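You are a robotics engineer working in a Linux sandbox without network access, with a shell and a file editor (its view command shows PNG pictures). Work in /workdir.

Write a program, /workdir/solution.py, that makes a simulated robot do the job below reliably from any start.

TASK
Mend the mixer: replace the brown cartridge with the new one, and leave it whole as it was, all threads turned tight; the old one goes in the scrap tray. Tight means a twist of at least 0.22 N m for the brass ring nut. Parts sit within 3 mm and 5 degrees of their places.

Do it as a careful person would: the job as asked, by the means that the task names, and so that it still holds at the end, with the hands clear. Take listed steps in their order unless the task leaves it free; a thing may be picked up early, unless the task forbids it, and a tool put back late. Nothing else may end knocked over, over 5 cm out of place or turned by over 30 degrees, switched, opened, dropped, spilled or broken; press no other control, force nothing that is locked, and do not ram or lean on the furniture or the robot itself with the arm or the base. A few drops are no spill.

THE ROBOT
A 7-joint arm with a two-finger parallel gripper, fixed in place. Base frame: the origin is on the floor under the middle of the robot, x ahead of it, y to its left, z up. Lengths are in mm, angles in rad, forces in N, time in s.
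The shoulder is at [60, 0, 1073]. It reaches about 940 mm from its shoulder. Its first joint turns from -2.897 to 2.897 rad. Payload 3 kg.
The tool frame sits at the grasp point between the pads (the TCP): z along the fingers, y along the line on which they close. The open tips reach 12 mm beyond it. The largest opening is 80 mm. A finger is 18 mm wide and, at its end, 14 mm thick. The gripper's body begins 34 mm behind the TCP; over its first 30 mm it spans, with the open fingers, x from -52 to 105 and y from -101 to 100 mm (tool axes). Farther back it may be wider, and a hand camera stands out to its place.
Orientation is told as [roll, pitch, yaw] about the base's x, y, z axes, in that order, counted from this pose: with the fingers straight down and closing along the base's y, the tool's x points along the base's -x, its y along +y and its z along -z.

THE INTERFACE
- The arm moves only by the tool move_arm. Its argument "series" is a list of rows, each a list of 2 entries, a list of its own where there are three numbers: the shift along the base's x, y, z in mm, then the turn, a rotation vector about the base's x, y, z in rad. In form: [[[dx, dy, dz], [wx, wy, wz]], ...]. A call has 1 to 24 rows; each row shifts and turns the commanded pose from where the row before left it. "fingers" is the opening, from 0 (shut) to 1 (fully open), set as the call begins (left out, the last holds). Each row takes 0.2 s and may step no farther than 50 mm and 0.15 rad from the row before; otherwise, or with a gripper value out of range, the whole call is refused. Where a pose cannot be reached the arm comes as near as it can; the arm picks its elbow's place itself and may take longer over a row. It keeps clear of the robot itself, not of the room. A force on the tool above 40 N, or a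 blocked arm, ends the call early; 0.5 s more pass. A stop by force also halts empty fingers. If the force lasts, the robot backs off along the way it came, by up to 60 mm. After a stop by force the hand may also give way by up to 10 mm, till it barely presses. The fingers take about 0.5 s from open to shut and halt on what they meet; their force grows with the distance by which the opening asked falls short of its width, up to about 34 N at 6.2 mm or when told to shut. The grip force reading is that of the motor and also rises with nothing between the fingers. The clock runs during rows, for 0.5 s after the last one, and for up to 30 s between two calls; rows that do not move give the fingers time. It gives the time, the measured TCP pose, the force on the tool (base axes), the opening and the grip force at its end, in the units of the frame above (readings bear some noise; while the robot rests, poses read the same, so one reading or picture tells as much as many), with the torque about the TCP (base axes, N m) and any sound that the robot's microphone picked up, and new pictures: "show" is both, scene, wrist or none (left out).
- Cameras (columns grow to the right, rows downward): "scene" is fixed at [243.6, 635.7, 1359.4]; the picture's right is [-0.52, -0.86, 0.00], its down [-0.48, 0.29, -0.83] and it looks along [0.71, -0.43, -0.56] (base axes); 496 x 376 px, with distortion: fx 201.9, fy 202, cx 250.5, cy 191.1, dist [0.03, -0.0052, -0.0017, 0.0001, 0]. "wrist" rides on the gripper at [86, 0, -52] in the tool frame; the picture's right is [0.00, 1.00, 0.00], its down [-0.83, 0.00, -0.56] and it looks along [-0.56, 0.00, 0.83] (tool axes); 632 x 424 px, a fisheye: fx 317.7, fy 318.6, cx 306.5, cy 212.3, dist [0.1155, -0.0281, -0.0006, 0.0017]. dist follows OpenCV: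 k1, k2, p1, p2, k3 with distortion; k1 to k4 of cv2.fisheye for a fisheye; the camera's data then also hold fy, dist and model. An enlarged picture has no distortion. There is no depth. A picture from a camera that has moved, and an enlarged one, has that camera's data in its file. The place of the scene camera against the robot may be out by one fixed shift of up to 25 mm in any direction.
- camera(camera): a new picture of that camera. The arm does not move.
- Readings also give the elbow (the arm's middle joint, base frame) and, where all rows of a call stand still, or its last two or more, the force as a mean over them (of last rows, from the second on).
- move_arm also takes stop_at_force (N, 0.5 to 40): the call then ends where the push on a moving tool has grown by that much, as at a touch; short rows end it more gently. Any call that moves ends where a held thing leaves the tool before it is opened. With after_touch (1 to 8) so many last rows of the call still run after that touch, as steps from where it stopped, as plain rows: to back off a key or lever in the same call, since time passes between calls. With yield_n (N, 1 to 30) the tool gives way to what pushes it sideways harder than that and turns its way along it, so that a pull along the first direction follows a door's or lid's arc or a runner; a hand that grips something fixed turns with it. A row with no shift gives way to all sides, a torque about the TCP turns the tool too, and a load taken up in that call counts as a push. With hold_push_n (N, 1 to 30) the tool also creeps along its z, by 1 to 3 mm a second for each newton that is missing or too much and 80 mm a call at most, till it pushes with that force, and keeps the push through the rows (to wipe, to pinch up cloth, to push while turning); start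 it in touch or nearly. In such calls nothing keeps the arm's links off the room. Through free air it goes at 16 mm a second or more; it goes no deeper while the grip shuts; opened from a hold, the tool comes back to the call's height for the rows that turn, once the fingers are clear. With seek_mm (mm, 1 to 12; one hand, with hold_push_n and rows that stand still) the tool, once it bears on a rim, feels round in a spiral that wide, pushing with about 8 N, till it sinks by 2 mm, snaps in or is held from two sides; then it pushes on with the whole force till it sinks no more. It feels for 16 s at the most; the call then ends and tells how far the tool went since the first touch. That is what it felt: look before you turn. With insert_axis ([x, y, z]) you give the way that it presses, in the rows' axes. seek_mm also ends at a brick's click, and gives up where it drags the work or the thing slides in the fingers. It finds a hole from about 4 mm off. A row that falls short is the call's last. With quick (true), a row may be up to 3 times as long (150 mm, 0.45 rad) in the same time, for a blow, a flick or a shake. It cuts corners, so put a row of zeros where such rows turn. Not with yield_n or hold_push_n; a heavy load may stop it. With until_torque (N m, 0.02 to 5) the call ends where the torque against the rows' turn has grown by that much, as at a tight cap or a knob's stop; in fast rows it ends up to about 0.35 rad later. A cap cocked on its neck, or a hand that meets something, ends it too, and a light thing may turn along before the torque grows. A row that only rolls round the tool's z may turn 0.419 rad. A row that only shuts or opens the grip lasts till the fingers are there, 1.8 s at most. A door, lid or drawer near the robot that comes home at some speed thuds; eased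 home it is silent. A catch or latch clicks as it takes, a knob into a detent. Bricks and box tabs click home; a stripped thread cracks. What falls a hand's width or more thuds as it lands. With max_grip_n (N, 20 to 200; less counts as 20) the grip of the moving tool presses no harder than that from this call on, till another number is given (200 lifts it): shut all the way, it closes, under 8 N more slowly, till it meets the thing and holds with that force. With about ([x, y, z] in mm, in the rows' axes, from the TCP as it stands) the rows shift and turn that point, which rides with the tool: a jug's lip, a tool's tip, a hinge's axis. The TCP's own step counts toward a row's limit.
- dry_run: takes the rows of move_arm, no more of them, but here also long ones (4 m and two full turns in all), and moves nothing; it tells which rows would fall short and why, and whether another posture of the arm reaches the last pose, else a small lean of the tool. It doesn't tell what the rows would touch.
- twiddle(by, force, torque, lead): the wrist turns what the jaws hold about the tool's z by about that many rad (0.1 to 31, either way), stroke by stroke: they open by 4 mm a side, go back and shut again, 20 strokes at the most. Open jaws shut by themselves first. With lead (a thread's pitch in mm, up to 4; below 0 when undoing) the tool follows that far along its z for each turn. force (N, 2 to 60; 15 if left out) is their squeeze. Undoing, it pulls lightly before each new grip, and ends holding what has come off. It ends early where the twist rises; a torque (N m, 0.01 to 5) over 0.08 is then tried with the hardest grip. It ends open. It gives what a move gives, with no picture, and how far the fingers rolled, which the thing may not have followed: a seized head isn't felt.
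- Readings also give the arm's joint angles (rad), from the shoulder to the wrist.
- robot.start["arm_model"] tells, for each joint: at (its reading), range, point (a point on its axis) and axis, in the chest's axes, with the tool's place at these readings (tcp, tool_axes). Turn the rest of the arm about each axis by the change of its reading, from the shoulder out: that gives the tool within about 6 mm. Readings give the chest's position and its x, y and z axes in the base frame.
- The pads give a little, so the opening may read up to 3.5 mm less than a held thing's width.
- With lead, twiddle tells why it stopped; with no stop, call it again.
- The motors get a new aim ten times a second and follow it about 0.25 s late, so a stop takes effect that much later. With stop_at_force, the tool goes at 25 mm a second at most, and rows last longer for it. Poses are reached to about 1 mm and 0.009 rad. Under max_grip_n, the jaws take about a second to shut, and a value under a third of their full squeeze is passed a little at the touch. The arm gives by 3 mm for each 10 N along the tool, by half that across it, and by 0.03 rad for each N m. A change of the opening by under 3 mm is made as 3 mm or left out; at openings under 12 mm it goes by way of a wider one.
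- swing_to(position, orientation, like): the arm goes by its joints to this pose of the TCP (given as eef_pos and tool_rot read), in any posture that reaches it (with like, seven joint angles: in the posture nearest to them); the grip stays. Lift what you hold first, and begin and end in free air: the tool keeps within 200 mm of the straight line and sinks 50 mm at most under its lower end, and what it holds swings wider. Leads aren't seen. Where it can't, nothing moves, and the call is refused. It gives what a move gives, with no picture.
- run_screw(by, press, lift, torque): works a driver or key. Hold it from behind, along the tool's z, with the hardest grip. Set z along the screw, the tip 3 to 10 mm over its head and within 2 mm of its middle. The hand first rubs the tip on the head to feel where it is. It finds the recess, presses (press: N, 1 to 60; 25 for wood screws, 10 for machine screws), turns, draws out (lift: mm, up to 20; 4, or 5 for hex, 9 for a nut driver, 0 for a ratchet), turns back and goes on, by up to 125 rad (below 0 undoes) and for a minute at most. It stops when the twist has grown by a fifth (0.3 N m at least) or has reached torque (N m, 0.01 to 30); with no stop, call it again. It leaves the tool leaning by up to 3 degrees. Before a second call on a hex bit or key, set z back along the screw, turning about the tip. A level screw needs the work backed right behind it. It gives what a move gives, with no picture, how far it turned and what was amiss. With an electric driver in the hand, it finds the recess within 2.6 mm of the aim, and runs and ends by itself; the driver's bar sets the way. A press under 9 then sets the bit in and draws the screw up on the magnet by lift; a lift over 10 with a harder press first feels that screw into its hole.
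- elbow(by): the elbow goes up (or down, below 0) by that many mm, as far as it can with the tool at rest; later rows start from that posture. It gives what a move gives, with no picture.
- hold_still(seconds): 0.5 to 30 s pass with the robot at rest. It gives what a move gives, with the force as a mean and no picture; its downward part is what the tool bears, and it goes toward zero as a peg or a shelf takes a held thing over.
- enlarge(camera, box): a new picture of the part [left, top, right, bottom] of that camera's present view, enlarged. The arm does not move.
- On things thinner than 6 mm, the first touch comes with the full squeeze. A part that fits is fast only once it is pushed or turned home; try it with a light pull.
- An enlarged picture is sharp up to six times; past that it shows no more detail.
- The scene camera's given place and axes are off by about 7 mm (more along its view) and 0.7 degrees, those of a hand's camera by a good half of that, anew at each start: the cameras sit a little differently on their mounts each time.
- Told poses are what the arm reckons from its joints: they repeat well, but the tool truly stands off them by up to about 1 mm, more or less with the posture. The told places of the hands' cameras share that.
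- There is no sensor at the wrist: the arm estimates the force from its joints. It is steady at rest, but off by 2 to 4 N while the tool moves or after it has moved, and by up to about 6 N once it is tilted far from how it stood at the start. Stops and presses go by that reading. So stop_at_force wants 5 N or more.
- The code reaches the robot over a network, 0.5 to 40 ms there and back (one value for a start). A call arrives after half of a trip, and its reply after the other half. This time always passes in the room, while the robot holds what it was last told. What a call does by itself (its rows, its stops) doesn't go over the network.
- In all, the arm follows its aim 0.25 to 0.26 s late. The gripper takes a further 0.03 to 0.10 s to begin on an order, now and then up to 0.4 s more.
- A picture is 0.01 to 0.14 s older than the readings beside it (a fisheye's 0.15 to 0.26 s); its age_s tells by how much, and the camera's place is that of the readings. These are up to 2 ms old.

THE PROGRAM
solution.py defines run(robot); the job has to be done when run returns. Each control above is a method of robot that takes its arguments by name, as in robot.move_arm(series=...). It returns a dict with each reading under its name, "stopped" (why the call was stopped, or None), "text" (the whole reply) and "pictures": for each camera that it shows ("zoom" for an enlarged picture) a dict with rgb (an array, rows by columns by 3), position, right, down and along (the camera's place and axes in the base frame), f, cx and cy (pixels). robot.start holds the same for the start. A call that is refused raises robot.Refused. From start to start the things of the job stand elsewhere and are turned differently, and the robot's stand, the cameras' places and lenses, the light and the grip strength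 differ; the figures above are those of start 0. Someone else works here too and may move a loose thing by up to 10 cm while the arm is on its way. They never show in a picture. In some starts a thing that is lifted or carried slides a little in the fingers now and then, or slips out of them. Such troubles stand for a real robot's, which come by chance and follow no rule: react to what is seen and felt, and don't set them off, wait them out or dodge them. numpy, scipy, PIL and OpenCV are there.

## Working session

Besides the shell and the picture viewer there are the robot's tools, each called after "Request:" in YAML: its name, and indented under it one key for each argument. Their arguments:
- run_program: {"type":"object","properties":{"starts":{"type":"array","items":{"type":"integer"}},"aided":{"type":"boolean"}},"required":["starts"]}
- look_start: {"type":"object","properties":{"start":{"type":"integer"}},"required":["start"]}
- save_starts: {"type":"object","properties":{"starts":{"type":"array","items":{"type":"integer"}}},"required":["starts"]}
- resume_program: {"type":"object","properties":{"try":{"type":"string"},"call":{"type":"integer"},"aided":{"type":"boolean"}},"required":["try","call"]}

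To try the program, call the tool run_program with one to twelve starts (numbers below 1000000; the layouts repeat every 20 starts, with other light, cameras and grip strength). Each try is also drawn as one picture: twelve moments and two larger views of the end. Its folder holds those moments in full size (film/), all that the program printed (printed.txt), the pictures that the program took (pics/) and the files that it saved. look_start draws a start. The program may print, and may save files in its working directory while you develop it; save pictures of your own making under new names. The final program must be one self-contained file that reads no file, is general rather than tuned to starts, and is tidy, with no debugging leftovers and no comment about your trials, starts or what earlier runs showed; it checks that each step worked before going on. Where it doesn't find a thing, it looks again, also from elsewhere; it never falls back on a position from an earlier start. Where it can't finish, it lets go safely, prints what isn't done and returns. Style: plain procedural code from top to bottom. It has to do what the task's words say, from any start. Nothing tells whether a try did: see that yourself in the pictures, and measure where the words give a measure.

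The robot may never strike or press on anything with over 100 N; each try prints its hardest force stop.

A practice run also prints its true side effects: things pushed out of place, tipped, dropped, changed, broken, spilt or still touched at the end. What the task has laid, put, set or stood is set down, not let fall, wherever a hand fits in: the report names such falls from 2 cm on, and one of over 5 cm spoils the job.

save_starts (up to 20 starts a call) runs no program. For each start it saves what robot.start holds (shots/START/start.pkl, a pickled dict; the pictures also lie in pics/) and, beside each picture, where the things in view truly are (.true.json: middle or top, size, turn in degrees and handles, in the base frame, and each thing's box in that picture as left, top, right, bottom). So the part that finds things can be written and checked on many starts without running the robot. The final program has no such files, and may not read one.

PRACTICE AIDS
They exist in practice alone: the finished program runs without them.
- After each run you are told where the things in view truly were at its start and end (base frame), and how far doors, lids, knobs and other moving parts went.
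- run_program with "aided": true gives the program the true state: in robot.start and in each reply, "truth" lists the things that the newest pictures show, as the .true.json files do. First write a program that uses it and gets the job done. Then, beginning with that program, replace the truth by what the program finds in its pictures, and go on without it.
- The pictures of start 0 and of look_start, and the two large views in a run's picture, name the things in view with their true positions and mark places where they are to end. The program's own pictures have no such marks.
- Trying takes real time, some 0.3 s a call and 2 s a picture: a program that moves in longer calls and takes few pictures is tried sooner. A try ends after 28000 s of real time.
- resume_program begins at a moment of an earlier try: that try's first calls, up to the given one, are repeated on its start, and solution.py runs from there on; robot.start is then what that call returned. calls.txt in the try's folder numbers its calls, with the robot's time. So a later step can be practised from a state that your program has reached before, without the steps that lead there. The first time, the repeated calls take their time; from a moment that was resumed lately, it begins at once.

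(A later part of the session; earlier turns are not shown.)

```bash
cd /workdir && ls && wc -l src/*.py && cat src/10_head.py src/20_arm.py src/25_camera.py
```

```text
dev
pics
runs
shots
solution.py
src
start0
   58 src/10_head.py
   99 src/20_arm.py
   77 src/25_camera.py
  152 src/30_fit.py
  172 src/40_survey.py
  215 src/50_locate.py
  237 src/60_work.py
 1010 total
"""Mend the mixer: take it apart, swap the cartridge, and put it together again.

Lengths are in mm and angles in rad. A pose is a 4 x 4 matrix. A part's frame lies in the
middle of its underside with z up and x towards the back of the mixer, so the cartridge's key
points along +x and the lever's handle along -x. The hand's frame lies at the TCP; with the
fingers down its z points up, and the camera looks along its x, the heading.
"""
from types import SimpleNamespace

import cv2
import numpy as np
from scipy import ndimage
from scipy.optimize import least_squares, minimize
from scipy.spatial import KDTree
from scipy.spatial.transform import Rotation

# profile: the turned outline as (radius, height); rims: its corners that show as edges;
# lobes: number and relative depth of the flutes; bars, boxes, dots: what is not round;
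# seat: the underside above the bench when fitted; slack: how far above that it comes to rest
# unpressed; grip: the TCP above the underside; width: the opening that holds it;
# symmetry: how often in a turn it is the same again, 0 if it is round.
CARTRIDGE = dict(
    profile=[(0, 0), (17.0, 0), (17.0, 6.0), (17.5, 6.0), (17.5, 30.3), (16.9, 31), (12.2, 31), (12.2, 45.3),
             (11.4, 46), (0, 46)],
    rims=[1, 3, 4, 5, 7, 8], boxes=[((-5, -5, 46), (5, 5, 68)), ((17.0, -2.5, 2), (20.5, 2.5, 20))],
    seat=58, slack=16, grip=60, width=9.9, symmetry=1)
PARTS = {
    "lever": dict(
        profile=[(0, 0), (20.2, 0), (20.5, 20.0), (20.4, 24.0), (12.0, 26.3), (0, 27.0)], rims=[1, 3],
        bars=[((-24, 10, 23.2), (-73, 10, 29.0)), ((-24, -10, 23.2), (-73, -10, 29.0)),
              ((-76.5, -8, 30.0), (-76.5, 8, 30.0))], dots=[(0, 5, 27.2), (0, -5, 27.2)],
        colour="chrome", seat=108, slack=4, grip=20, width=40.5, symmetry=1),
    "dome": dict(
        profile=[(24.2, 0), (26.2, 0), (26.2, 20.0), (19.9, 31.0), (17.4, 31.0), (24.2, 18.0)], rims=[0, 1, 2, 3, 4],
        colour="chrome", seat=74, slack=4, grip=19, width=51.3, symmetry=0),
    "ring": dict(
        profile=[(12.8, 0), (16.8, 0), (16.8, 9.5), (16.3, 10), (13.45, 10), (12.7, 9.3)], rims=[0, 1, 2, 3, 4, 5],
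        lobes=(16, 0.025), colour="red", seat=92, slack=2, grip=14, width=32.7, symmetry=16),
    "nut": dict(
        profile=[(20.8, 0), (23.6, 0), (23.9, 15.3), (23.3, 16), (12.6, 16), (12.6, 13), (20.8, 13)], rims=[1, 2, 3, 4, 5],
        colour="brass", seat=76, slack=7, grip=17.5, width=47.3, symmetry=0),
    "old cartridge": dict(CARTRIDGE, colour="brown"),
    "new cartridge": dict(CARTRIDGE, colour="blue"),
}
COVERS = ["lever", "dome", "ring", "nut"]
# The red and the blue dot on the lever and the four screws of the plate, in the mixer's frame.
LANDMARKS = np.array([(0, 5, 135.2), (0, -5, 135.2), (34, 50, 6), (34, -50, 6), (-34, 50, 6), (-34, -50, 6)])
# Plate, body and spout as boxes in the mixer's frame.
MIXER_BOXES = [((-45, -60, 0), (45, 60, 7)), ((-25, -25, 0), (25, 25, 84)), ((-108, -14, 25), (0, 14, 57))]
TRAY_HEIGHT, TRAY_FLOOR = 26, 4
THREAD_PITCH = 1.5
TIGHT = 0.5          # N m, with a margin over the 0.22 asked for
STROKE = 1.2         # the hand turns the nut from this far to one side to as far to the other
TRAVEL = 165         # height of the TCP above the bench at which hand and load clear everything
CELL = 4             # of the bench's map
TRIES = 5


# ---------------------------------------------------------------- geometry

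def pose(position, yaw=0.0, pitch=0.0, roll=0.0):
    result = np.eye(4)
    result[:3, :3] = Rotation.from_euler("xyz", [roll, pitch, yaw]).as_matrix()
    result[:3, 3] = position
    return result


def raised(frame, height):
    return pose([0, 0, height]) @ frame


def yaw_of(frame):
    return np.arctan2(frame[1, 0], frame[0, 0])


def wrap(angle, period=2 * np.pi):
    return (angle + period / 2) % period - period / 2


def transform(frame, points):
    return np.asarray(points, float) @ frame[:3, :3].T + frame[:3, 3]


def relative(frame, other):
    return np.linalg.inv(frame) @ other


def span(reach, step):
    return np.arange(-reach, reach + step / 2, step)


# ---------------------------------------------------------------- moving the arm

def hand_pose(reading):
    return pose(reading["eef_pos"], *reading["tool_rot"][::-1])


def reach_to(job, frame):
    """Level distance and bearing of a pose from the shoulder."""
    x, y = frame[:2, 3] - job.shoulder[:2]
    return np.hypot(x, y), np.arctan2(y, x)


def wrist_turn(job, hand):
    """The heading against the arm's bearing, counted so that the last joint's stop lies at both ends."""
    return wrap(yaw_of(hand) - reach_to(job, hand)[1] - 0.78) + 0.78


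def move(job, target, step=45.0, turn=0.13, still=0, **options):
    """Take the hand straight to a pose, by steps and turns of that size; tell whether it got there."""
    ends = []
    for hand in (job.aim, target):
        roll, pitch, _ = Rotation.from_matrix(hand[:3, :3]).as_euler("xyz")
        ends.append(np.r_[hand[:3, 3], reach_to(job, hand)[1] + wrist_turn(job, hand), pitch, roll])
    change = ends[1] - ends[0]
    count = int(np.ceil(max(np.linalg.norm(change[:3]) / step, np.linalg.norm(change[3:]) / turn) - 1e-6))
    path = [pose(point[:3], *point[3:]) for point in np.linspace(*ends, count + 1)]
    rows = [[(b[:3, 3] - a[:3, 3]).tolist(), Rotation.from_matrix(b[:3, :3] @ a[:3, :3].T).as_rotvec().tolist()]
            for a, b in zip(path, path[1:])]
    rows += [[[0, 0, 0], [0, 0, 0]]] * max(still, 1 - count)
    for first in range(0, len(rows), 24):
        job.reading = job.robot.move_arm(series=rows[first:first + 24], **options)
        job.heard += job.reading["text"].partition("heard:")[2].split("\n")[0]
        if job.reading["stopped"]:
            job.aim = hand_pose(job.reading)
            return False
    job.aim = target
    return True


def settle(job, target, **options):
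    """Move through free air, come to rest, and go on from where the hand truly stands."""
    arrived = move(job, target, still=2, **options)
    job.aim = hand_pose(job.reading)
    return arrived and np.linalg.norm(job.aim[:3, 3] - target[:3, 3]) < 5


def open_to(job, opening):
    move(job, job.aim, still=2, fingers=opening / 80)


def holds(job, name):
    return abs(job.reading["opening"] - PARTS[name]["width"]) < 2.5 and job.reading["gripper_force"] > 10


def rise(job, **options):
    """Go straight up to the travelling height."""
    height = job.mixer[2, 3] + TRAVEL - job.aim[2, 3]
    return height < 5 or move(job, raised(job.aim, height), step=20, **options)


def travel(job, hand, height=TRAVEL, **options):
    """Go over the top of everything to stand above a pose of the hand."""
    rise(job)
    return settle(job, raised(hand, job.mixer[2, 3] + height - hand[2, 3]), step=35, **options)


# ---------------------------------------------------------------- pictures

def camera_pose(picture):
    frame = np.eye(4)
    frame[:3] = np.transpose([picture["right"], picture["down"], picture["along"], picture["position"]])
    return frame


def fisheye_bend(picture, angle):
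    return angle * np.polyval([*picture["dist"][::-1], 1], angle ** 2)


def project(picture, points):
    """Pixels of base-frame points in a picture, and their depth along its view."""
    frame = picture["frame"]
    local = (np.asarray(points, float) - frame[:3, 3]) @ frame[:3, :3]
    depth = local[..., 2]
    if picture.get("model") == "fisheye":
        across = np.hypot(local[..., 0], local[..., 1]) + 1e-9
        flat = local[..., :2] * (fisheye_bend(picture, np.minimum(np.arctan2(across, depth), 1.5)) / across)[..., None]
    else:
        flat = local[..., :2] / np.maximum(depth, 1)[..., None]
    return flat * [picture["f"], picture.get("fy", picture["f"])] + [picture["cx"], picture["cy"]], depth


def ray(picture, pixel):
    """The base-frame direction in which a pixel looks."""
    flat = (pixel - [picture["cx"], picture["cy"]]) / [picture["f"], picture.get("fy", picture["f"])]
    if picture.get("model") == "fisheye":
        angles, bent = np.linspace(0, 1.5, 500), np.linalg.norm(flat) + 1e-9
        flat *= np.tan(np.interp(bent, fisheye_bend(picture, angles), angles)) / bent
    return picture["frame"][:3, :3] @ np.r_[flat, 1] / np.linalg.norm(np.r_[flat, 1])


def point_at_level(picture, pixel, level):
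    eye, direction = picture["frame"][:3, 3], ray(picture, pixel)
    return eye + direction * (level - eye[2]) / direction[2]


def look(job, point=None, radius=None):
    """A picture of the hand camera: its whole view, or enlarged to that radius about a point."""
    if point is None:
        picture = job.robot.camera(camera="wrist")["pictures"]["wrist"]
    else:
        view = dict(job.lens, frame=hand_pose(job.reading) @ job.camera_in_hand @ job.mount)
        size = np.array(view["rgb"].shape[1::-1])
        half = int(np.clip(radius * view["f"] / np.linalg.norm(point - view["frame"][:3, 3]), 20, size.min() / 2))
        middle = np.clip(project(view, point)[0], half, size - half).astype(int)
        picture = job.robot.enlarge(camera="wrist", box=np.r_[middle - half, middle + half].tolist())["pictures"]["zoom"]
    return dict(picture, frame=camera_pose(picture) @ job.mount, hand=hand_pose(job.reading))


def sample(image, pixels):
    """The image's values at an array of pixels with two leading axes; 0 outside it."""
    return cv2.remap(image, pixels.astype(np.float32), None, cv2.INTER_LINEAR)


def colour_mask(job, picture, colour):
    """1 where the picture has that colour, else 0."""
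    image = cv2.GaussianBlur(picture["rgb"].astype(np.float32), (0, 0), 1.0) * job.white_balance
    r, g, b = np.moveaxis(image / (image.sum(2, keepdims=True) + 30), 2, 0)
    return {"blue": b - r > 0.075,
            "red": r - g > 0.16,
            "green": g - np.maximum(r, b) > 0.07,
            "brass": (g - b > 0.11) & (r > g - 0.01) & (r - g < 0.16),
            "brown": (r - b > 0.04) & (r > g) & (r - g < 0.16) & (g - b < 0.16),
            "chrome": (abs(r - b) < 0.13) & (abs(r - g) < 0.08)}[colour].astype(np.uint8)


def blobs(mask, least):
    """The (column, row) pairs of each patch of a mask that has at least so many."""
    labels = ndimage.label(mask)[0]
    found = [np.argwhere(labels[rows, columns] == label)[:, ::-1] + [columns.start, rows.start]
             for label, (rows, columns) in enumerate(ndimage.find_objects(labels), 1)]
    return [patch for patch in found if len(patch) >= least]
```

```bash
cd /workdir && cat src/30_fit.py src/40_survey.py
```

```text
# ---------------------------------------------------------------- fitting a part's edges to a picture

def box_bars(low, high):
    """The twelve edges of a box."""
    corners = np.array([[(low, high)[index >> axis & 1][axis] for axis in range(3)] for index in range(8)], float)
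    return [(corners[index], corners[index | bit]) for index in range(8) for bit in (1, 2, 4) if not index & bit]


def straight_edges(part):
    return part.get("bars", []) + [bar for box in part.get("boxes", []) for bar in box_bars(*box)]


def middle_of(part):
    return np.array([0, 0, max(height for _, height in part["profile"]) / 2])


def is_hidden(part, points, eye):
    """Which points of a part the part itself hides from the eye (both in its frame)."""
    solid = np.zeros((600, 300), np.uint8)
    cv2.fillPoly(solid, [np.round(np.array(part["profile"]) * 10 + [0, 20]).astype(np.int32)], 1)
    solid = cv2.erode(solid, np.ones((3, 3), np.uint8))
    sight = eye - points
    sight /= np.linalg.norm(sight, axis=1)[:, None]
    path = points[:, None] + sight[:, None] * np.r_[0.3, 0.6, np.arange(1, 70)][:, None]
    count, depth = part.get("lobes", (0, 0))
    radius = np.hypot(path[..., 0], path[..., 1])
    radius /= 1 - depth * np.cos(count * np.arctan2(path[..., 1], path[..., 0]))
    inside = sample(solid, np.stack([radius * 10, path[..., 2] * 10 + 20], -1)) > 0
    for low, high in part.get("boxes", []):
        inside |= np.all((path > low) & (path < high), axis=-1)
    return inside.any(axis=1)


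def visible_edges(part, eye):
    """Points on the edges that the eye sees of a part, and a point a step along from each."""
    count, depth = part.get("lobes", (0, 0))
    curves, bars = [], straight_edges(part)
    for radius, height in np.array(part["profile"])[part["rims"]]:
        angles = np.linspace(0, 2 * np.pi, int(radius * 6), endpoint=False) + [[0], [0.01]]
        radii = radius * (1 - depth * np.cos(count * angles))
        curves.append(np.stack([radii * np.cos(angles), radii * np.sin(angles), 0 * angles + height], -1))
    for middle in part.get("dots", []):
        angles = np.linspace(0, 2 * np.pi, 50, endpoint=False) + [[0], [0.01]]
        curves.append(middle + 2.5 * np.stack([np.cos(angles), np.sin(angles), 0 * angles], -1))
    for (r0, z0), (r1, z1) in zip(part["profile"], part["profile"][1:]):
        if z1 - z0 > 3 and abs(r1 - r0) < 1 and np.hypot(*eye[:2]) > r0 + 5 and not count:
            for angle in np.arctan2(eye[1], eye[0]) + np.array([-1, 1]) * np.arccos(r0 / np.hypot(*eye[:2])):
                c, s = np.cos(angle), np.sin(angle)
                bars.append(((r0 * c, r0 * s, z0 + 1), (r1 * c, r1 * s, z1 - 1)))
    for start, end in np.array(bars, float).reshape(-1, 2, 3):
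        steps = np.linspace(0.08, 0.92, int(np.linalg.norm(end - start))) + [[0], [0.01]]
        curves.append(start + steps[..., None] * (end - start))
    edges = np.concatenate(curves, axis=1)
    return edges[:, ~is_hidden(part, edges[0], eye)]


def edge_lines(picture):
    """The picture's edges as thin lines; each pixel holds twice its edge's angle as a vector."""
    image = cv2.GaussianBlur(np.sqrt(picture["rgb"].astype(np.float32)), (0, 0), 1.2)
    dx, dy = cv2.Sobel(image, -1, 1, 0), cv2.Sobel(image, -1, 0, 1)
    xx, xy, yy = (dx * dx).sum(2), (dx * dy).sum(2), (dy * dy).sum(2)
    angle = 0.5 * np.arctan2(2 * xy, xx - yy)
    strength = np.sqrt(np.hypot(xx - yy, 2 * xy))
    strength /= np.median(strength) + 0.05
    scaled = np.minimum(strength, 300) * 100
    thin = cv2.Canny((scaled * np.cos(angle)).astype(np.int16), (scaled * np.sin(angle)).astype(np.int16),
                     200, 350, L2gradient=True) > 0
    weight = thin * strength / (strength + 3)
    return np.stack([weight * np.cos(2 * angle), weight * np.sin(2 * angle)], -1).astype(np.float32)


def blurred_lines(picture, lines, place, blur):
    """The lines widened by so many mm at the distance of a place."""
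    sigma = max(blur * picture["f"] / project(picture, place[:3, 3])[1], 1.0)
    return cv2.GaussianBlur(lines, (0, 0), sigma) * sigma * 2.5


def edge_match(picture, field, edges, poses):
    """For each pose, how well the edges fall on like-directed lines of the picture (0 to 1)."""
    pixels = project(picture, edges[:, None] @ poses[:, :3, :3].transpose(0, 2, 1) + poses[:, None, :3, 3])[0]
    du, dv = np.moveaxis(pixels[1] - pixels[0], -1, 0)
    found = sample(field, pixels[0])
    agreement = (found[..., 0] * (dv * dv - du * du) - found[..., 1] * 2 * du * dv) / (du * du + dv * dv + 1e-12)
    return np.clip(agreement, -0.2, 1.1).mean(axis=1)


def grid(x=(0,), y=(0,), z=(0,), roll=(0,), pitch=(0,), yaw=(0,)):
    return np.stack(np.meshgrid(x, y, z, roll, pitch, yaw), -1).reshape(-1, 6).astype(float)


def fit_part(picture, part, guess, search, spread):
    """The pose near the guess at which the part's edges match the picture best, and the match.

    A change of pose is a shift along the guess's x, y, z and a turn about them. `search` lists
    the changes to begin from; `spread` tells how freely each of the six may vary, 0 for not.
    """
    spread = np.array(spread, float)
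    free = spread > 0
    unit = np.array([1, 1, 1, 0.04, 0.04, 0.04])
    lines = edge_lines(picture)

    def poses_for(changes):
        moves = np.tile(np.eye(4), (len(changes), 1, 1))
        moves[:, :3, :3] = Rotation.from_euler("XYZ", changes[:, 3:]).as_matrix()
        moves[:, :3, 3] = changes[:, :3]
        return guess @ pose(middle_of(part)) @ moves @ pose(-middle_of(part))

    def edges_for(change):
        return visible_edges(part, relative(poses_for(change[None])[0], picture["frame"])[:3, 3])

    def climb(change, field, blur):
        edges = edges_for(change)

        def loss(x):
            changes = np.tile(change, (1 + 2 * len(x), 1))
            changes[:, free] += (x + np.vstack([0 * x, np.eye(len(x)), -np.eye(len(x))]) / 5) * unit[free] * blur
            value = (0.1 * np.log1p((changes[:, free] / spread[free]) ** 2).sum(1)
                     - 10 * edge_match(picture, field, edges, poses_for(changes)))
            return value[0], (value[1:1 + len(x)] - value[1 + len(x):]) * 2.5

        best = minimize(loss, np.zeros(free.sum()), jac=True, method="BFGS", options=dict(maxiter=25, gtol=0.01))
        moved = change.copy()
        moved[free] += best.x * unit[free] * blur
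        return best.fun, moved

    field, matches = blurred_lines(picture, lines, guess, 0.8), np.zeros(len(search))
    for yaw in np.unique(search[:, 5]):
        edges, indices = edges_for(np.r_[0, 0, 0, 0, 0, yaw])[:, ::3], np.flatnonzero(search[:, 5] == yaw)
        for batch in np.array_split(indices, len(indices) // 1000 + 1):
            matches[batch] = edge_match(picture, field, edges, poses_for(search[batch]))
    starts = []
    for change in search[np.argsort(-matches)[:400]]:
        if len(starts) < 8 and all(np.linalg.norm((change - other) / unit) > 2.2 for other in starts):
            starts.append(change)
    for blur, keep in ((0.5, 5), (0.25, 3), (0.13, 1)):
        field = blurred_lines(picture, lines, guess, blur)
        climbed = sorted((climb(change, field, blur) for change in starts), key=lambda result: result[0])
        starts = [change for _, change in climbed[:keep]]
    best = poses_for(np.array(starts))
    return best[0], edge_match(picture, blurred_lines(picture, lines, guess, 0.25), edges_for(starts[0]), best)[0]


def colour_share(job, picture, part, place):
    """How much of the part's outer surface, put at that place, shows the part's colour."""
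    outline = np.array([corner for corner in part["profile"] if corner[0] > 0])
    rings = (outline[1:] + outline[:-1]) / 2
    angles = np.linspace(0, 2 * np.pi, 40, endpoint=False)
    points = np.array([(radius * np.cos(a), radius * np.sin(a), height) for radius, height in rings for a in angles])
    seen = points[~is_hidden(part, points, relative(place, picture["frame"])[:3, 3])]
    return sample(colour_mask(job, picture, part["colour"]), project(picture, transform(place, seen))[0][None]).mean()


# ---------------------------------------------------------------- finding the mixer

def white_balance(picture):
    """Gains that make the picture's darkest fifth, which is bench and finger pads, a plain grey."""
    pixels = cv2.blur(picture["rgb"].astype(np.float32), (3, 3)).reshape(-1, 3)
    grey = np.median(pixels[pixels.sum(1) <= np.percentile(pixels.sum(1), 20)], axis=0)
    return grey.mean() / grey


def blue_points(job, picture):
    """A point about an arm's length away in the direction of each blue patch, the largest patch first."""
    mask = cv2.morphologyEx(colour_mask(job, picture, "blue"), cv2.MORPH_CLOSE, np.ones((35, 35), np.uint8))
    patches = sorted(blobs(mask, 150), key=len, reverse=True)
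    return [picture["frame"][:3, 3] + 480 * ray(picture, patch.mean(0)) for patch in patches]


def mixers_from_dots(job, picture):
    """Rough poses of the mixer: one for each red dot with a blue one beside it, as far off as their spacing says."""
    eye = picture["frame"][:3, 3]
    reds, blues = ([patch for patch in blobs(colour_mask(job, picture, colour), 12) if len(patch) < 900]
                   for colour in ("red", "blue"))
    for red in reds:
        for blue in blues:
            left, right = (point_at_level(picture, patch.mean(0), eye[2] - 1) - eye for patch in (red, blue))
            drop = 2 * LANDMARKS[0, 1] / (np.linalg.norm(left - right) + 1e-9)
            if 100 < drop < 500 and 0.3 < len(red) / len(blue) < 3.3:
                yield pose(eye + drop * (left + right) / 2 - [0, 0, LANDMARKS[0, 2]],
                           np.arctan2(right[0] - left[0], left[1] - right[1]))


def landmark_sightings(job, picture, mixer, tolerance):
    """The dots and screws that the picture shows about where they are expected: (picture, point, pixel)."""
    blue = colour_mask(job, picture, "blue")
    screws = blobs(ndimage.binary_fill_holes(blue) > blue, 15)
    patches = [blobs(colour_mask(job, picture, "red"), 15), blobs(blue, 15)] + [screws] * 4
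    sightings = []
    for point, pixel, depth, found in zip(LANDMARKS, *project(picture, transform(mixer, LANDMARKS)), patches):
        scale = depth / picture["f"]
        middles = [patch.mean(0) for patch in found if 3.5 < np.ptp(patch, axis=0).max() * scale < 11
                   and len(patch) > 0.6 * np.prod(np.ptp(patch, axis=0) + 1)]
        sightings += [(picture, point, middle) for middle in middles if np.linalg.norm(middle - pixel) * scale < tolerance]
    return sightings


def adjust(sightings, mixer):
    """The mixer's pose and the camera's seat on its mount that explain the sightings, and the miss in mm."""
    def misses(x):
        place, mount, result = mixer @ pose(x[:3], x[3]), pose(x[4:7], *x[7:]), []
        for picture, point, pixel in sightings:
            expected, depth = project(dict(picture, frame=camera_pose(picture) @ mount), transform(place, point))
            result.append((expected - pixel) * depth / picture["f"])
        return np.r_[np.ravel(result), 0.2 * x[4:] / [5, 5, 10, 0.01, 0.01, 0.01]]

    x = least_squares(misses, np.zeros(10), x_scale="jac").x
    x = least_squares(misses, x, x_scale="jac", loss="cauchy", f_scale=0.4).x
    return mixer @ pose(x[:3], x[3]), pose(x[4:7], *x[7:]), np.median(abs(misses(x)[:-6]))


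def measure_mixer(job, mixer, sightings):
    """Follow up a first sighting from several sides; if it holds, note the mixer's pose and the camera's seat."""
    mixer, mount, miss = adjust(sightings, mixer)
    overhead = pose([-60, 0, min(job.aim[2, 3] - mixer[2, 3], 330)])
    for view in (overhead, pose([0, 0, 210], roll=0.35), pose([0, 0, 185], -1.3), pose([0, 0, 185], pitch=0.35),
                 pose([-40, 0, 185], pitch=-0.3), pose([0, 0, 185], roll=-0.35), pose([0, 0, 185], 1.3), pose([0, 0, 175])):
        if miss > 0.8 or not 300 < reach_to(job, mixer)[0] < 850:
            return False
        settle(job, mixer @ view)
        picture = look(job, transform(mixer, [0, 0, 75]), 90)
        seen = landmark_sightings(job, dict(picture, frame=camera_pose(picture) @ mount), mixer, 15)
        if view is overhead and len(seen) < 4:
            return False
        sightings += seen
        mixer, mount, miss = adjust(sightings, mixer)
    job.mixer, job.mount = mixer, mount
    return True


def find_mixer(job):
    """Look round from shoulder height until the mixer is found and measured."""
    job.white_balance = white_balance(job.lens)
    hints = [reach_to(job, pose(point))[1] for point in blue_points(job, job.lens)[:1]]
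    for bearing in hints + [0.0, 0.5, 1.0, 1.5, 0.75, 0.25, -0.25, -0.75, -1.5, -1.0, -0.5]:
        station = pose(job.shoulder, bearing) @ pose([380, 0, -15])
        settle(job, station, fingers=1.0)
        for point in blue_points(job, look(job))[:3]:
            settle(job, station)
            picture = look(job, point + [0, 0, 70], 150)
            for mixer in mixers_from_dots(job, picture):
                sightings = landmark_sightings(job, picture, mixer, 25)
                if len(sightings) >= 4 and measure_mixer(job, mixer, sightings):
                    return
    raise RuntimeError("the mixer was not found")


# ---------------------------------------------------------------- the bench and what stands on it

def map_points(job, height):
    """The base-frame points of the map's cells, at a height above the bench."""
    x, y = np.meshgrid(span(400, CELL), span(640, CELL))
    return transform(job.mixer, np.stack([x, y, 0 * x + height], -1))


def from_above(job, picture, image, height):
    """An image of that picture laid on the map as if all in it were at one height; 0 where the hand hides it."""
    points = map_points(job, height)
    pixels, depth = project(picture, points)
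    eye, local = relative(picture["hand"], picture["frame"])[:3, 3], transform(np.linalg.inv(picture["hand"]), points)
    sight = local - eye
    _, y, z = np.moveaxis(eye + sight * ((-10 - eye[0]) / np.maximum(sight[..., 0], 1e-3))[..., None], -1, 0)
    hidden = (depth < 1) | (z > 25) | (z > -28) & (abs(y) < 110) & (abs(y) > job.reading["opening"] / 2 - 8)
    return sample(image, np.where(hidden[..., None], -9, pixels))


def lookout(job, point, height, side=0):
    """Look at a point on the bench from in front of it and a height above, or from farther to one side."""
    back = 0.45 * height - 30
    hand = pose(point, yaw_of(job.mixer)) @ pose([-back, side, 0])
    distance, bearing = reach_to(job, hand)
    hand[:2, 3] -= max(distance - 690, 0) * np.array([np.cos(bearing), np.sin(bearing)])
    travel(job, hand, height)
    return look(job)


def map_bench(job):
    """Find the bare bench, the tray and what else stands about, from three sides of the mixer."""
    pictures = [lookout(job, transform(job.mixer, [-60, 0, 0]), 300, side) for side in (220, 0, -220)]
    views = np.array([from_above(job, picture, cv2.blur(picture["rgb"].astype(np.float32), (3, 3)), 0)
                      for picture in pictures])
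    x, y, _ = np.moveaxis(transform(np.linalg.inv(job.mixer), map_points(job, 0)), -1, 0)
    beside_plate = (abs(x) < 60) & (abs(y) > 70) & (abs(y) < 130)
    bare = np.zeros(x.shape, bool)
    for view in views:
        grey = np.median(view[beside_plate & view.any(2)], axis=0)
        shade = view / grey
        brightness = shade.mean(2)
        bare |= (brightness > 0.3) & (brightness < 1.7) & (np.ptp(shade, axis=2) < 0.17 * brightness + 0.02)
    bench = max(blobs(ndimage.binary_opening(bare, iterations=2), 1), key=len)
    job.bare, job.table = np.zeros(x.shape, np.uint8), np.zeros(x.shape, np.uint8)
    job.bare[bench[:, 1], bench[:, 0]] = 1
    cv2.fillConvexPoly(job.table, cv2.convexHull(bench.astype(np.int32)), 1)
    trays = [tray for tray in (tray_in(job, picture) for picture in pictures[::-1]) if tray]
    job.tray = trays[0] if trays else find_tray(job)
    guesses = [guess for picture in pictures for guess in part_candidates(job, picture, "new cartridge")]
    job.places["new cartridge"] = guesses[0] if guesses else None
    locate(job, "new cartridge")
    strange = ndimage.binary_opening(job.table > job.bare, iterations=3)
    points = map_points(job, 0)[strange > ndimage.binary_erosion(strange)]
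    points = points[distances(points[:, :2], obstacles(job)[:, :2]) > 35]
    job.strangers = np.vstack([points + [0, 0, height] for height in (10, 60, 110)])


def tray_in(job, picture):
    """The tray's pose and half its length and width, if the picture shows the whole of it."""
    green = colour_mask(job, picture, "green")
    footprint = from_above(job, picture, green, 0) & from_above(job, picture, green, TRAY_HEIGHT) & job.table
    for patch in blobs(ndimage.binary_closing(footprint, iterations=2), 300):
        middle, size, degrees = cv2.minAreaRect(map_points(job, 0)[patch[:, 1], patch[:, 0], :2].astype(np.float32))
        if 95 < min(size) < 125 and 115 < max(size) < 145:
            return pose([*middle, job.mixer[2, 3]], np.radians(degrees)), np.array(size) / 2 + 2
    return None


def find_tray(job):
    """Look for the tray where it last stood, then all over the bench."""
    point = (job.tray[0] if job.tray else job.mixer)[:3, 3]
    for height, side in ((TRAVEL + 15, 0), (260, 0), (280, -150), (280, 150), (300, -350), (300, 350)):
        tray = tray_in(job, lookout(job, point, height, side))
        if tray:
            return tray
    raise RuntimeError("the scrap tray was not found")
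```

```bash
cd /workdir && cat src/50_locate.py src/60_work.py
```

```text
# ---------------------------------------------------------------- finding the parts

def is_on_mixer(job, place):
    x, y, z = relative(job.mixer, place)[:3, 3]
    return np.hypot(x, y) < 15 and z > 30


def is_in_tray(job, place):
    tray, half = job.tray
    return np.all(abs(relative(tray, place)[:2, 3]) < half - 10)


def part_candidates(job, picture, name):
    """Places on the bench where the picture shows something like the part, the likeliest first."""
    part = PARTS[name]
    mask = colour_mask(job, picture, part["colour"])
    if part["colour"] == "chrome":
        grey = cv2.cvtColor(picture["rgb"], cv2.COLOR_RGB2GRAY)
        mask &= cv2.blur(grey, (3, 3)) > 1.3 * cv2.medianBlur(grey, 91)
    height = middle_of(part)[2]
    mask = from_above(job, picture, mask, height) & ndimage.binary_erosion(job.table, iterations=3)
    points = map_points(job, 0)
    others = obstacles(job, but=name, with_tray=False)
    middles = [points[patch[:, 1], patch[:, 0]].mean(0) for patch in blobs(ndimage.binary_closing(mask), 10) if len(patch) < 350]
    last = (job.mixer if job.places.get(name) is None else job.places[name])[:3, 3]
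    middles.sort(key=lambda middle: np.linalg.norm(middle - last) + 300 * (distances(middle[None, :2], others[:, :2])[0] < 18))
    return [pose(middle, yaw_of(job.mixer)) for middle in middles if reach_to(job, pose(middle))[0] < 900]


def inspect(job, name, guess, rough=False):
    """The part's pose if an enlarged picture shows it upright about the guess, else None."""
    part = PARTS[name]
    if is_on_mixer(job, guess):
        yaws = span(np.pi / 16, np.pi / 64) if name == "ring" else [0]
        guess, reach = job.homes[name], 15
        search, spread = grid(span(5, 1), span(5, 1), np.arange(-1, 24), yaw=yaws), [0.3, 0.3, 20, 0.01, 0.01, 0]
        if "cartridge" in name:
            part = dict(part, profile=[(0, 26), (17.5, 26)] + part["profile"][4:], rims=[2, 3, 5, 6])
    else:
        yaws = {"ring": span(np.pi / 16, np.pi / 32), "lever": span(np.pi, 0.1) if rough else span(0.1, 0.05)}.get(name, [0])
        reach = (44 if name == "lever" else 25) if rough else 10
        step = 2 if rough and name == "lever" else 1
        floor = TRAY_FLOOR if is_in_tray(job, guess) else 0
        guess = pose([*guess[:2, 3], job.mixer[2, 3] + floor], yaw_of(guess))
        search, spread = grid(span(reach, step), span(reach, step), yaw=yaws), [50, 50, 0, 0, 0, 0]
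    spread[5] = 10 if name in ("ring", "lever") else 0
    picture = look(job, transform(guess, middle_of(part)), reach + (65 if name == "lever" else 35))
    place, match = fit_part(picture, dict(part, boxes=[]), guess, search, spread)
    return place if match > 0.22 and colour_share(job, picture, part, place) > 0.45 else None


def inspect_from_above(job, name, guess):
    travel(job, within_reach(job, pose(guess[:3, 3], yaw_of(job.mixer))), fingers=1.0)
    return inspect(job, name, guess)


def search_for(job, name):
    """Search the bench for a part, first round where it was last, then round the mixer."""
    last = job.mixer if job.places[name] is None else job.places[name]
    for point, height, side in ((last, 260, 0), (job.mixer, 280, 160), (job.mixer, 280, -160),
                                (job.mixer, 300, 380), (job.mixer, 300, -380)):
        for guess in part_candidates(job, lookout(job, point[:3, 3], height, side), name)[:4]:
            rough = inspect(job, name, guess, rough=True)
            place = None if rough is None else inspect_from_above(job, name, rough)
            if place is not None:
                return place
            if rough is not None:
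                break
    return None


def locate(job, name):
    """Look where the part was last, search for it if it is gone, and note where it is."""
    open_to(job, 80)
    place = None if job.places[name] is None else inspect_from_above(job, name, job.places[name])
    if place is None:
        place = search_for(job, name)
    if place is None and name != "new cartridge" or place is None and job.bore_is_free:
        place = inspect_from_above(job, name, job.homes[name])
    if place is None:
        raise RuntimeError(f"the {name} was not found standing upright")
    job.places[name] = place
    return place


def find_key(job, place):
    """The standing cartridge's pose with its true yaw, from how key and stem show from three sides."""
    yaws = span(np.pi, 0.02)[:-1]
    scores = np.zeros(len(yaws))
    key_and_stem = dict(CARTRIDGE, rims=[])
    for side in (-1.2, 0, 1.2):
        travel(job, within_reach(job, pose(place[:3, 3], reach_to(job, place)[1] + side) @ pose([-30, 0, 0])))
        picture = look(job, transform(place, [0, 0, 30]), 42)
        place = fit_part(picture, dict(CARTRIDGE, boxes=[]), place, grid(span(2, 1), span(2, 1)), [5, 5, 0, 0, 0, 0])[0]
        field = blurred_lines(picture, edge_lines(picture), place, 0.4)
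        for index, yaw in enumerate(yaws):
            turned = pose(place[:3, 3], yaw)
            edges = visible_edges(key_and_stem, relative(turned, picture["frame"])[:3, 3])
            scores[index] += (edge_match(picture, field, edges, turned[None])[0] - 0.15) * edges.shape[1]
    return pose(place[:3, 3], yaws[scores.argmax()])


def pose_in_hand(job, name, yaw):
    """How the held part, gripped at that yaw against the hand, sits in it now."""
    part = PARTS[name]
    nominal = pose([0, 0, -part["grip"]])
    hand = hand_pose(job.reading)
    picture = look(job, transform(hand @ nominal, middle_of(part)), 50)
    yaws = yaw + {"ring": span(np.pi / 16, np.pi / 32), "lever": span(0.1, 0.05)}.get(name, np.zeros(1))
    search = grid(x=span(8, 1), z=span(8, 1), pitch=span(0.24, 0.06), yaw=yaws)
    spread = [3, 0.5, 3, 0.01, 0.04, 10 if name in ("ring", "lever") else 0]
    place, match = fit_part(picture, dict(part, boxes=[]), hand @ nominal, search, spread)
    return relative(hand, place) if match > 0.12 else nominal @ pose([0, 0, 0], yaw)


# ---------------------------------------------------------------- keeping clear

def distances(points, others):
    """For each point, how far the nearest of the others is."""
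    return KDTree(others).query(points)[0]


def along_bars(bars):
    return np.vstack([np.linspace(start, end, int(np.linalg.norm(np.subtract(end, start)) / 8) + 2) for start, end in bars])


def surface_points(part):
    angles = np.linspace(0, 2 * np.pi, 16, endpoint=False)
    points = np.array([(radius * np.cos(a), radius * np.sin(a), height) for radius, height in part["profile"] for a in angles])
    return np.vstack([points, along_bars(straight_edges(part))]) if straight_edges(part) else points


def obstacles(job, but=None, with_tray=True):
    """Points on everything known to stand on the bench, but for one part."""
    groups = [job.strangers, transform(job.mixer, along_bars([bar for box in MIXER_BOXES for bar in box_bars(*box)]))]
    groups += [transform(place, surface_points(PARTS[name])) for name, place in job.places.items()
               if name != but and place is not None]
    if with_tray:
        tray, half = job.tray
        groups.append(transform(tray, along_bars(box_bars([*-half, 0], [*half, TRAY_HEIGHT]))))
    return np.vstack(groups)


def opening_for(name):
    return min(PARTS[name]["width"] + 22, 80)


def clearance(hand, name, points):
    """How far the hand, opened for that part, stays from the points; below 0 it strikes one."""
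    side = opening_for(name) / 2 + 16
    local = transform(np.linalg.inv(hand), points)
    gaps = np.array([np.maximum(low - local, local - high)
                     for low, high in (((-10, -side, -12), (10, side, 34)), ((-105, -101, 34), (52, 101, 300)))])
    return (np.linalg.norm(gaps.clip(0), axis=2) + gaps.max(axis=2).clip(None, 0)).min()


def within_reach(job, hand):
    """The pose drawn back towards the robot where it lies too far out."""
    distance, bearing = reach_to(job, hand)
    return pose(-max(distance - 740, 0) * np.array([np.cos(bearing), np.sin(bearing), 0])) @ hand


def choose_grip(job, name, place):
    """The hand's pose for taking a part: clear of all else, within the wrist's range, and little turned."""
    if is_on_mixer(job, place):
        turns = [0]
    elif "cartridge" in name:
        turns = np.pi / 2 * np.array([0, -1, 1] if name == "new cartridge" else [0, -1, 1, 2])
    else:
        turns = span(0.7, 0.1) if name == "lever" else span(np.pi, np.pi / 16)
    others = obstacles(job, but=name)

    def merit(hand):
        turn = wrist_turn(job, hand)
        return (min(clearance(hand, name, others), 15) - 3 * abs(wrap(yaw_of(hand) - yaw_of(job.mixer)))
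                - 1000 * (not -1.95 < turn < 3.5))

    return max((pose(place[:3, 3], yaw_of(place) + turn) @ pose([0, 0, PARTS[name]["grip"]]) for turn in turns), key=merit)


def choose_spot(job, name):
    """The nearest place on the bare bench with room for the part and for the hand."""
    part, others = PARTS[name], obstacles(job, but=name)
    room = ndimage.distance_transform_edt(np.pad(job.bare, 1))[1:-1, 1:-1] * CELL
    cells, nearest_other = KDTree(map_points(job, 0)[..., :2].reshape(-1, 2)), KDTree(others[:, :2])
    offsets = sorted(((x, y, 0) for x in span(240, 20) for y in span(480, 20)), 
                     key=lambda offset: np.linalg.norm(offset) + 2 * max(offset[0], 0))
    for margin in (1.0, 0.6, 0.3):
        for offset in offsets:
            spot = job.mixer @ pose(offset)
            outline = transform(spot, surface_points(part))[::3, :2]
            if (330 < reach_to(job, spot)[0] < 700 + 80 * (1 - margin)
                    and room.flat[cells.query(outline)[1]].min() > 40 * margin
                    and nearest_other.query(outline)[0].min() > 50 * margin
                    and clearance(raised(spot, part["grip"]), name, others) > 18 * margin):
                return spot
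    raise RuntimeError(f"there is no room on the bench for the {name}")


def choose_tray_spot(job, held):
    """The pose in the tray for the held cartridge: in its middle, or nearer and leaning if that is out of reach."""
    tray, half = job.tray
    others = obstacles(job, but="old cartridge")
    bearing = reach_to(job, tray)[1]
    towards = -np.array([np.cos(bearing), np.sin(bearing), 0])
    farthest = np.min((half - 30) / (abs(towards @ tray[:3, :2]) + 1e-6))
    for inwards, lean in ((0, 0), (1, 0), (1, 0.1), (1, 0.2), (1, 0.3), (1, 0.45)):
        point = tray[:3, 3] + towards * farthest * inwards + [0, 0, TRAY_FLOOR + 17 * lean]
        hands = [pose(point, bearing, -lean) @ pose([0, 0, 0], turn) @ pose(-held[:3, 3]) for turn in (0, 0.5, -0.5, 1, -1)]
        hand = max(hands, key=lambda hand: min(clearance(hand, "old cartridge", others), 12))
        if reach_to(job, hand @ pose([0, 0, 210]))[0] < 775:
            break
    return hand @ held


# ---------------------------------------------------------------- handling the parts

def grip(job, name, hand):
    """Bring the open fingers down round a part and shut them; tell whether they hold it."""
    travel(job, hand, fingers=opening_for(name) / 80)
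    settle(job, raised(hand, 36), step=25)
    if not move(job, hand, step=5, still=1, stop_at_force=12):
        return False
    move(job, job.aim, still=3, fingers=0.0)
    return holds(job, name)


def let_go(job, name):
    """Take the push off, open the fingers and rise."""
    if job.reading["force"][2] > 6:
        move(job, raised(job.aim, job.reading["force"][2] / 2.5), step=5)
    open_to(job, opening_for(name))
    rise(job)


def pick_up(job, name):
    """Take the part from where it is and lift it; return its yaw against the hand, or None if that failed."""
    place = job.places[name]
    on_mixer = is_on_mixer(job, place)
    if name == "nut" and on_mixer:
        hand, taken = job.aim, unscrew_nut(job)
    else:
        if "cartridge" in name and not on_mixer:
            place = find_key(job, place)
        hand = choose_grip(job, name, place)
        taken = grip(job, name, hand)
    if taken and move(job, raised(job.aim, 28 if on_mixer else 12), step=3) and rise(job) and holds(job, name):
        yaw, symmetry = wrap(yaw_of(place) - yaw_of(hand)), PARTS[name]["symmetry"]
        return 0.0 if not symmetry else yaw if abs(yaw) < 1.7 else wrap(yaw, 2 * np.pi / symmetry)
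    let_go(job, name)
    return None


def set_down(job, name, spot, held):
    """Lower the held part on to a spot until it touches, and let go; tell whether it did."""
    hand = spot @ np.linalg.inv(held)
    if holds(job, name) and settle(job, raised(hand, 16), step=25) and holds(job, name):
        job.places[name] = spot
        touched = not move(job, raised(hand, -12), step=2.5, stop_at_force=7)
        if not touched and holds(job, name):
            raise RuntimeError(f"there is nothing to stand the {name} on")
        stands = holds(job, name) and abs(job.aim[2, 3] - hand[2, 3]) < 6
    else:
        stands = False
    let_go(job, name)
    return stands


def park(job, name, yaw):
    """Stand the held part on a free spot of the bench; tell whether that worked."""
    spot = choose_spot(job, name)
    if name != "lever":
        spot = spot @ pose([0, 0, 0], yaw)
    travel(job, spot @ pose([0, 0, 0], -yaw))
    return holds(job, name) and set_down(job, name, spot, pose_in_hand(job, name, yaw))


def regrip_nut(job, turn, rise_of_nut):
    """Open, swing the hand to that turn against the mixer, and grip the nut again."""
    hand = job.homes["nut"] @ pose([0, 0, PARTS["nut"]["grip"] + rise_of_nut], turn)
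    open_to(job, opening_for("nut"))
    settle(job, hand)
    move(job, job.aim, still=3, fingers=0.0)
    return holds(job, "nut")


def turn_nut(job, angle, speed, shift=0.0, **options):
    """Turn the held nut about the mixer's axis, following its thread and shifted along it."""
    screw = pose([0, 0, angle / (2 * np.pi) * THREAD_PITCH + shift], angle)
    return move(job, job.mixer @ screw @ relative(job.mixer, job.aim), turn=speed, **options)


def unscrew_nut(job):
    """Undo the nut stroke by stroke, under a light pull, until it comes away in the fingers."""
    height = max(job.places["nut"][2, 3] - job.homes["nut"][2, 3], 0)
    if not grip(job, "nut", job.homes["nut"] @ pose([0, 0, PARTS["nut"]["grip"] + height], -STROKE)):
        return False
    for _ in range(16):
        move(job, raised(job.aim, 3.5), step=2)
        turn_nut(job, 2 * STROKE, 0.1)
        if not holds(job, "nut"):
            return False
        height = min(height + STROKE / np.pi * THREAD_PITCH, 4.5)
        if job.reading["force"][2] > -4 and move(job, raised(job.aim, 10), step=2, stop_at_force=10):
            return True
        if not regrip_nut(job, -STROKE, height):
            return False
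    raise RuntimeError("the nut does not come off")


def tighten_nut(job):
    """Screw the nut that rests on the thread down until it is tight; tell whether it got so."""
    move(job, raised(job.aim, -2), step=2)
    turned = 0.0
    while turned < 12 * np.pi:
        before = wrap(yaw_of(job.aim) - yaw_of(job.mixer))
        if before < 0.3 - STROKE:
            if not regrip_nut(job, STROKE, max(3 - turned / (2 * np.pi) * THREAD_PITCH, 0)):
                return False
            move(job, raised(job.aim, -1.5), step=2)
            continue
        if not turn_nut(job, -STROKE - before, 0.1 if turned < 4 * np.pi else 0.05, until_torque=0.25):
            for _ in range(8):
                if job.reading["torque"][2] > TIGHT:
                    return holds(job, "nut")
                turn_nut(job, -0.03, 0.03, still=1)
        turned += before - wrap(yaw_of(job.aim) - yaw_of(job.mixer))
    return False


def lower_into_place(job, name, hand):
    """Lower the held part towards the hand's pose for its seat; tell whether it got within its slack."""
    for x, y in ((0, 0), (0, 0), (1, 0), (-1, 0), (0, 1), (0, -1), (2, 0), (-2, 0)):
        aim = hand @ pose([x, y, 0])
        settle(job, raised(aim, 33), step=15)
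        settle(job, raised(aim, 30))
        move(job, raised(aim, -5), step=2.5, stop_at_force=9)
        if not holds(job, name):
            return False
        if job.reading["eef_pos"][2] - hand[2, 3] < PARTS[name]["slack"]:
            return True
    return False


def press_home(job, name, hand):
    """Push the held part down until it bears firmly or snaps in; tell whether it reached its seat."""
    job.heard = ""
    for _ in range(20):
        if job.reading["force"][2] > 31 or "snap" in job.heard:
            break
        move(job, raised(job.aim, -2), step=1)
    return holds(job, name) and job.reading["eef_pos"][2] - hand[2, 3] < 2


def install(job, name, yaw):
    """Bring the held part to the mixer and make it fast there; tell whether it felt right."""
    home = job.homes[name]
    travel(job, home @ pose([0, 0, 0], -yaw))
    job.places[name] = home
    if not holds(job, name):
        return False
    hand = home @ np.linalg.inv(pose_in_hand(job, name, yaw))
    if not lower_into_place(job, name, hand):
        rise(job)
        if holds(job, name):
            park(job, name, yaw)
        return False
    seated = tighten_nut(job) if name == "nut" else name == "ring" or press_home(job, name, hand)
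    let_go(job, name)
    return seated


# ---------------------------------------------------------------- the steps of the job

def survey(job, _):
    find_mixer(job)
    job.homes = {name: raised(job.mixer, part["seat"]) for name, part in PARTS.items()}
    job.places = {name: job.homes[name] for name in COVERS + ["old cartridge"]}
    map_bench(job)


def take_off(job, name):
    if name == "ring":
        job.homes[name] = job.homes[name] @ pose([0, 0, 0], yaw_of(relative(job.mixer, locate(job, name))))
        job.places[name] = job.homes[name]
    for _ in range(TRIES):
        yaw = pick_up(job, name)
        if yaw is not None and park(job, name, yaw) or not is_on_mixer(job, locate(job, name)):
            return
    raise RuntimeError(f"the {name} does not come off")


def scrap(job, name):
    for _ in range(TRIES):
        yaw = pick_up(job, name)
        if yaw is not None:
            job.bore_is_free = True
            job.tray = find_tray(job)
            if holds(job, name):
                held = pose_in_hand(job, name, yaw)
                spot = choose_tray_spot(job, held)
                travel(job, spot @ np.linalg.inv(held))
                set_down(job, name, spot, held)
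        if is_in_tray(job, locate(job, name)):
            return
    raise RuntimeError(f"the {name} is not in the tray")


def put_on(job, name):
    locate(job, name)
    for _ in range(TRIES):
        yaw = pick_up(job, name)
        felt_right = yaw is not None and install(job, name, yaw)
        offset = relative(job.homes[name], locate(job, name))[:3, 3]
        if felt_right and np.linalg.norm(offset) < 2.5:
            return
    raise RuntimeError(f"the {name} does not go home")


def give_up(job):
    """Stand what is held on the bench if that can be done, and leave the hand open and clear."""
    held = [name for name in job.places if holds(job, name)]
    try:
        if held and rise(job, stop_at_force=15):
            park(job, held[0], 0.0)
    except (RuntimeError, job.robot.Refused):
        move(job, raised(job.aim, job.mixer[2, 3] + 14 - job.aim[2, 3]), step=5, stop_at_force=7)
    open_to(job, 80)
    if job.mixer is not None:
        rise(job)


def run(robot):
    start = robot.start
    lens = dict(start["pictures"]["wrist"], frame=camera_pose(start["pictures"]["wrist"]))
    job = SimpleNamespace(
        robot=robot, reading=start, aim=hand_pose(start), heard="", lens=lens, mount=np.eye(4),
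        camera_in_hand=relative(hand_pose(start), lens["frame"]),
        shoulder=np.add(start["chest position"], start["arm_model"]["point"][0]),
        mixer=None, tray=None, places={}, strangers=np.empty((0, 3)), bore_is_free=False)
    steps = ([(survey, "bench")] + [(take_off, name) for name in COVERS] + [(scrap, "old cartridge")]
             + [(put_on, name) for name in ["new cartridge"] + COVERS[::-1]])
    for index, (step, name) in enumerate(steps):
        try:
            step(job, name)
        except (RuntimeError, robot.Refused) as trouble:
            give_up(job)
            left = ", ".join(f"{step.__name__.replace('_', ' ')} the {name}" for step, name in steps[index:])
            print(f"Stopped because {trouble}. Not done: {left}.")
            return
    settle(job, raised(job.aim, 60))
    print("The mixer is mended and the old cartridge is in the scrap tray.")
```

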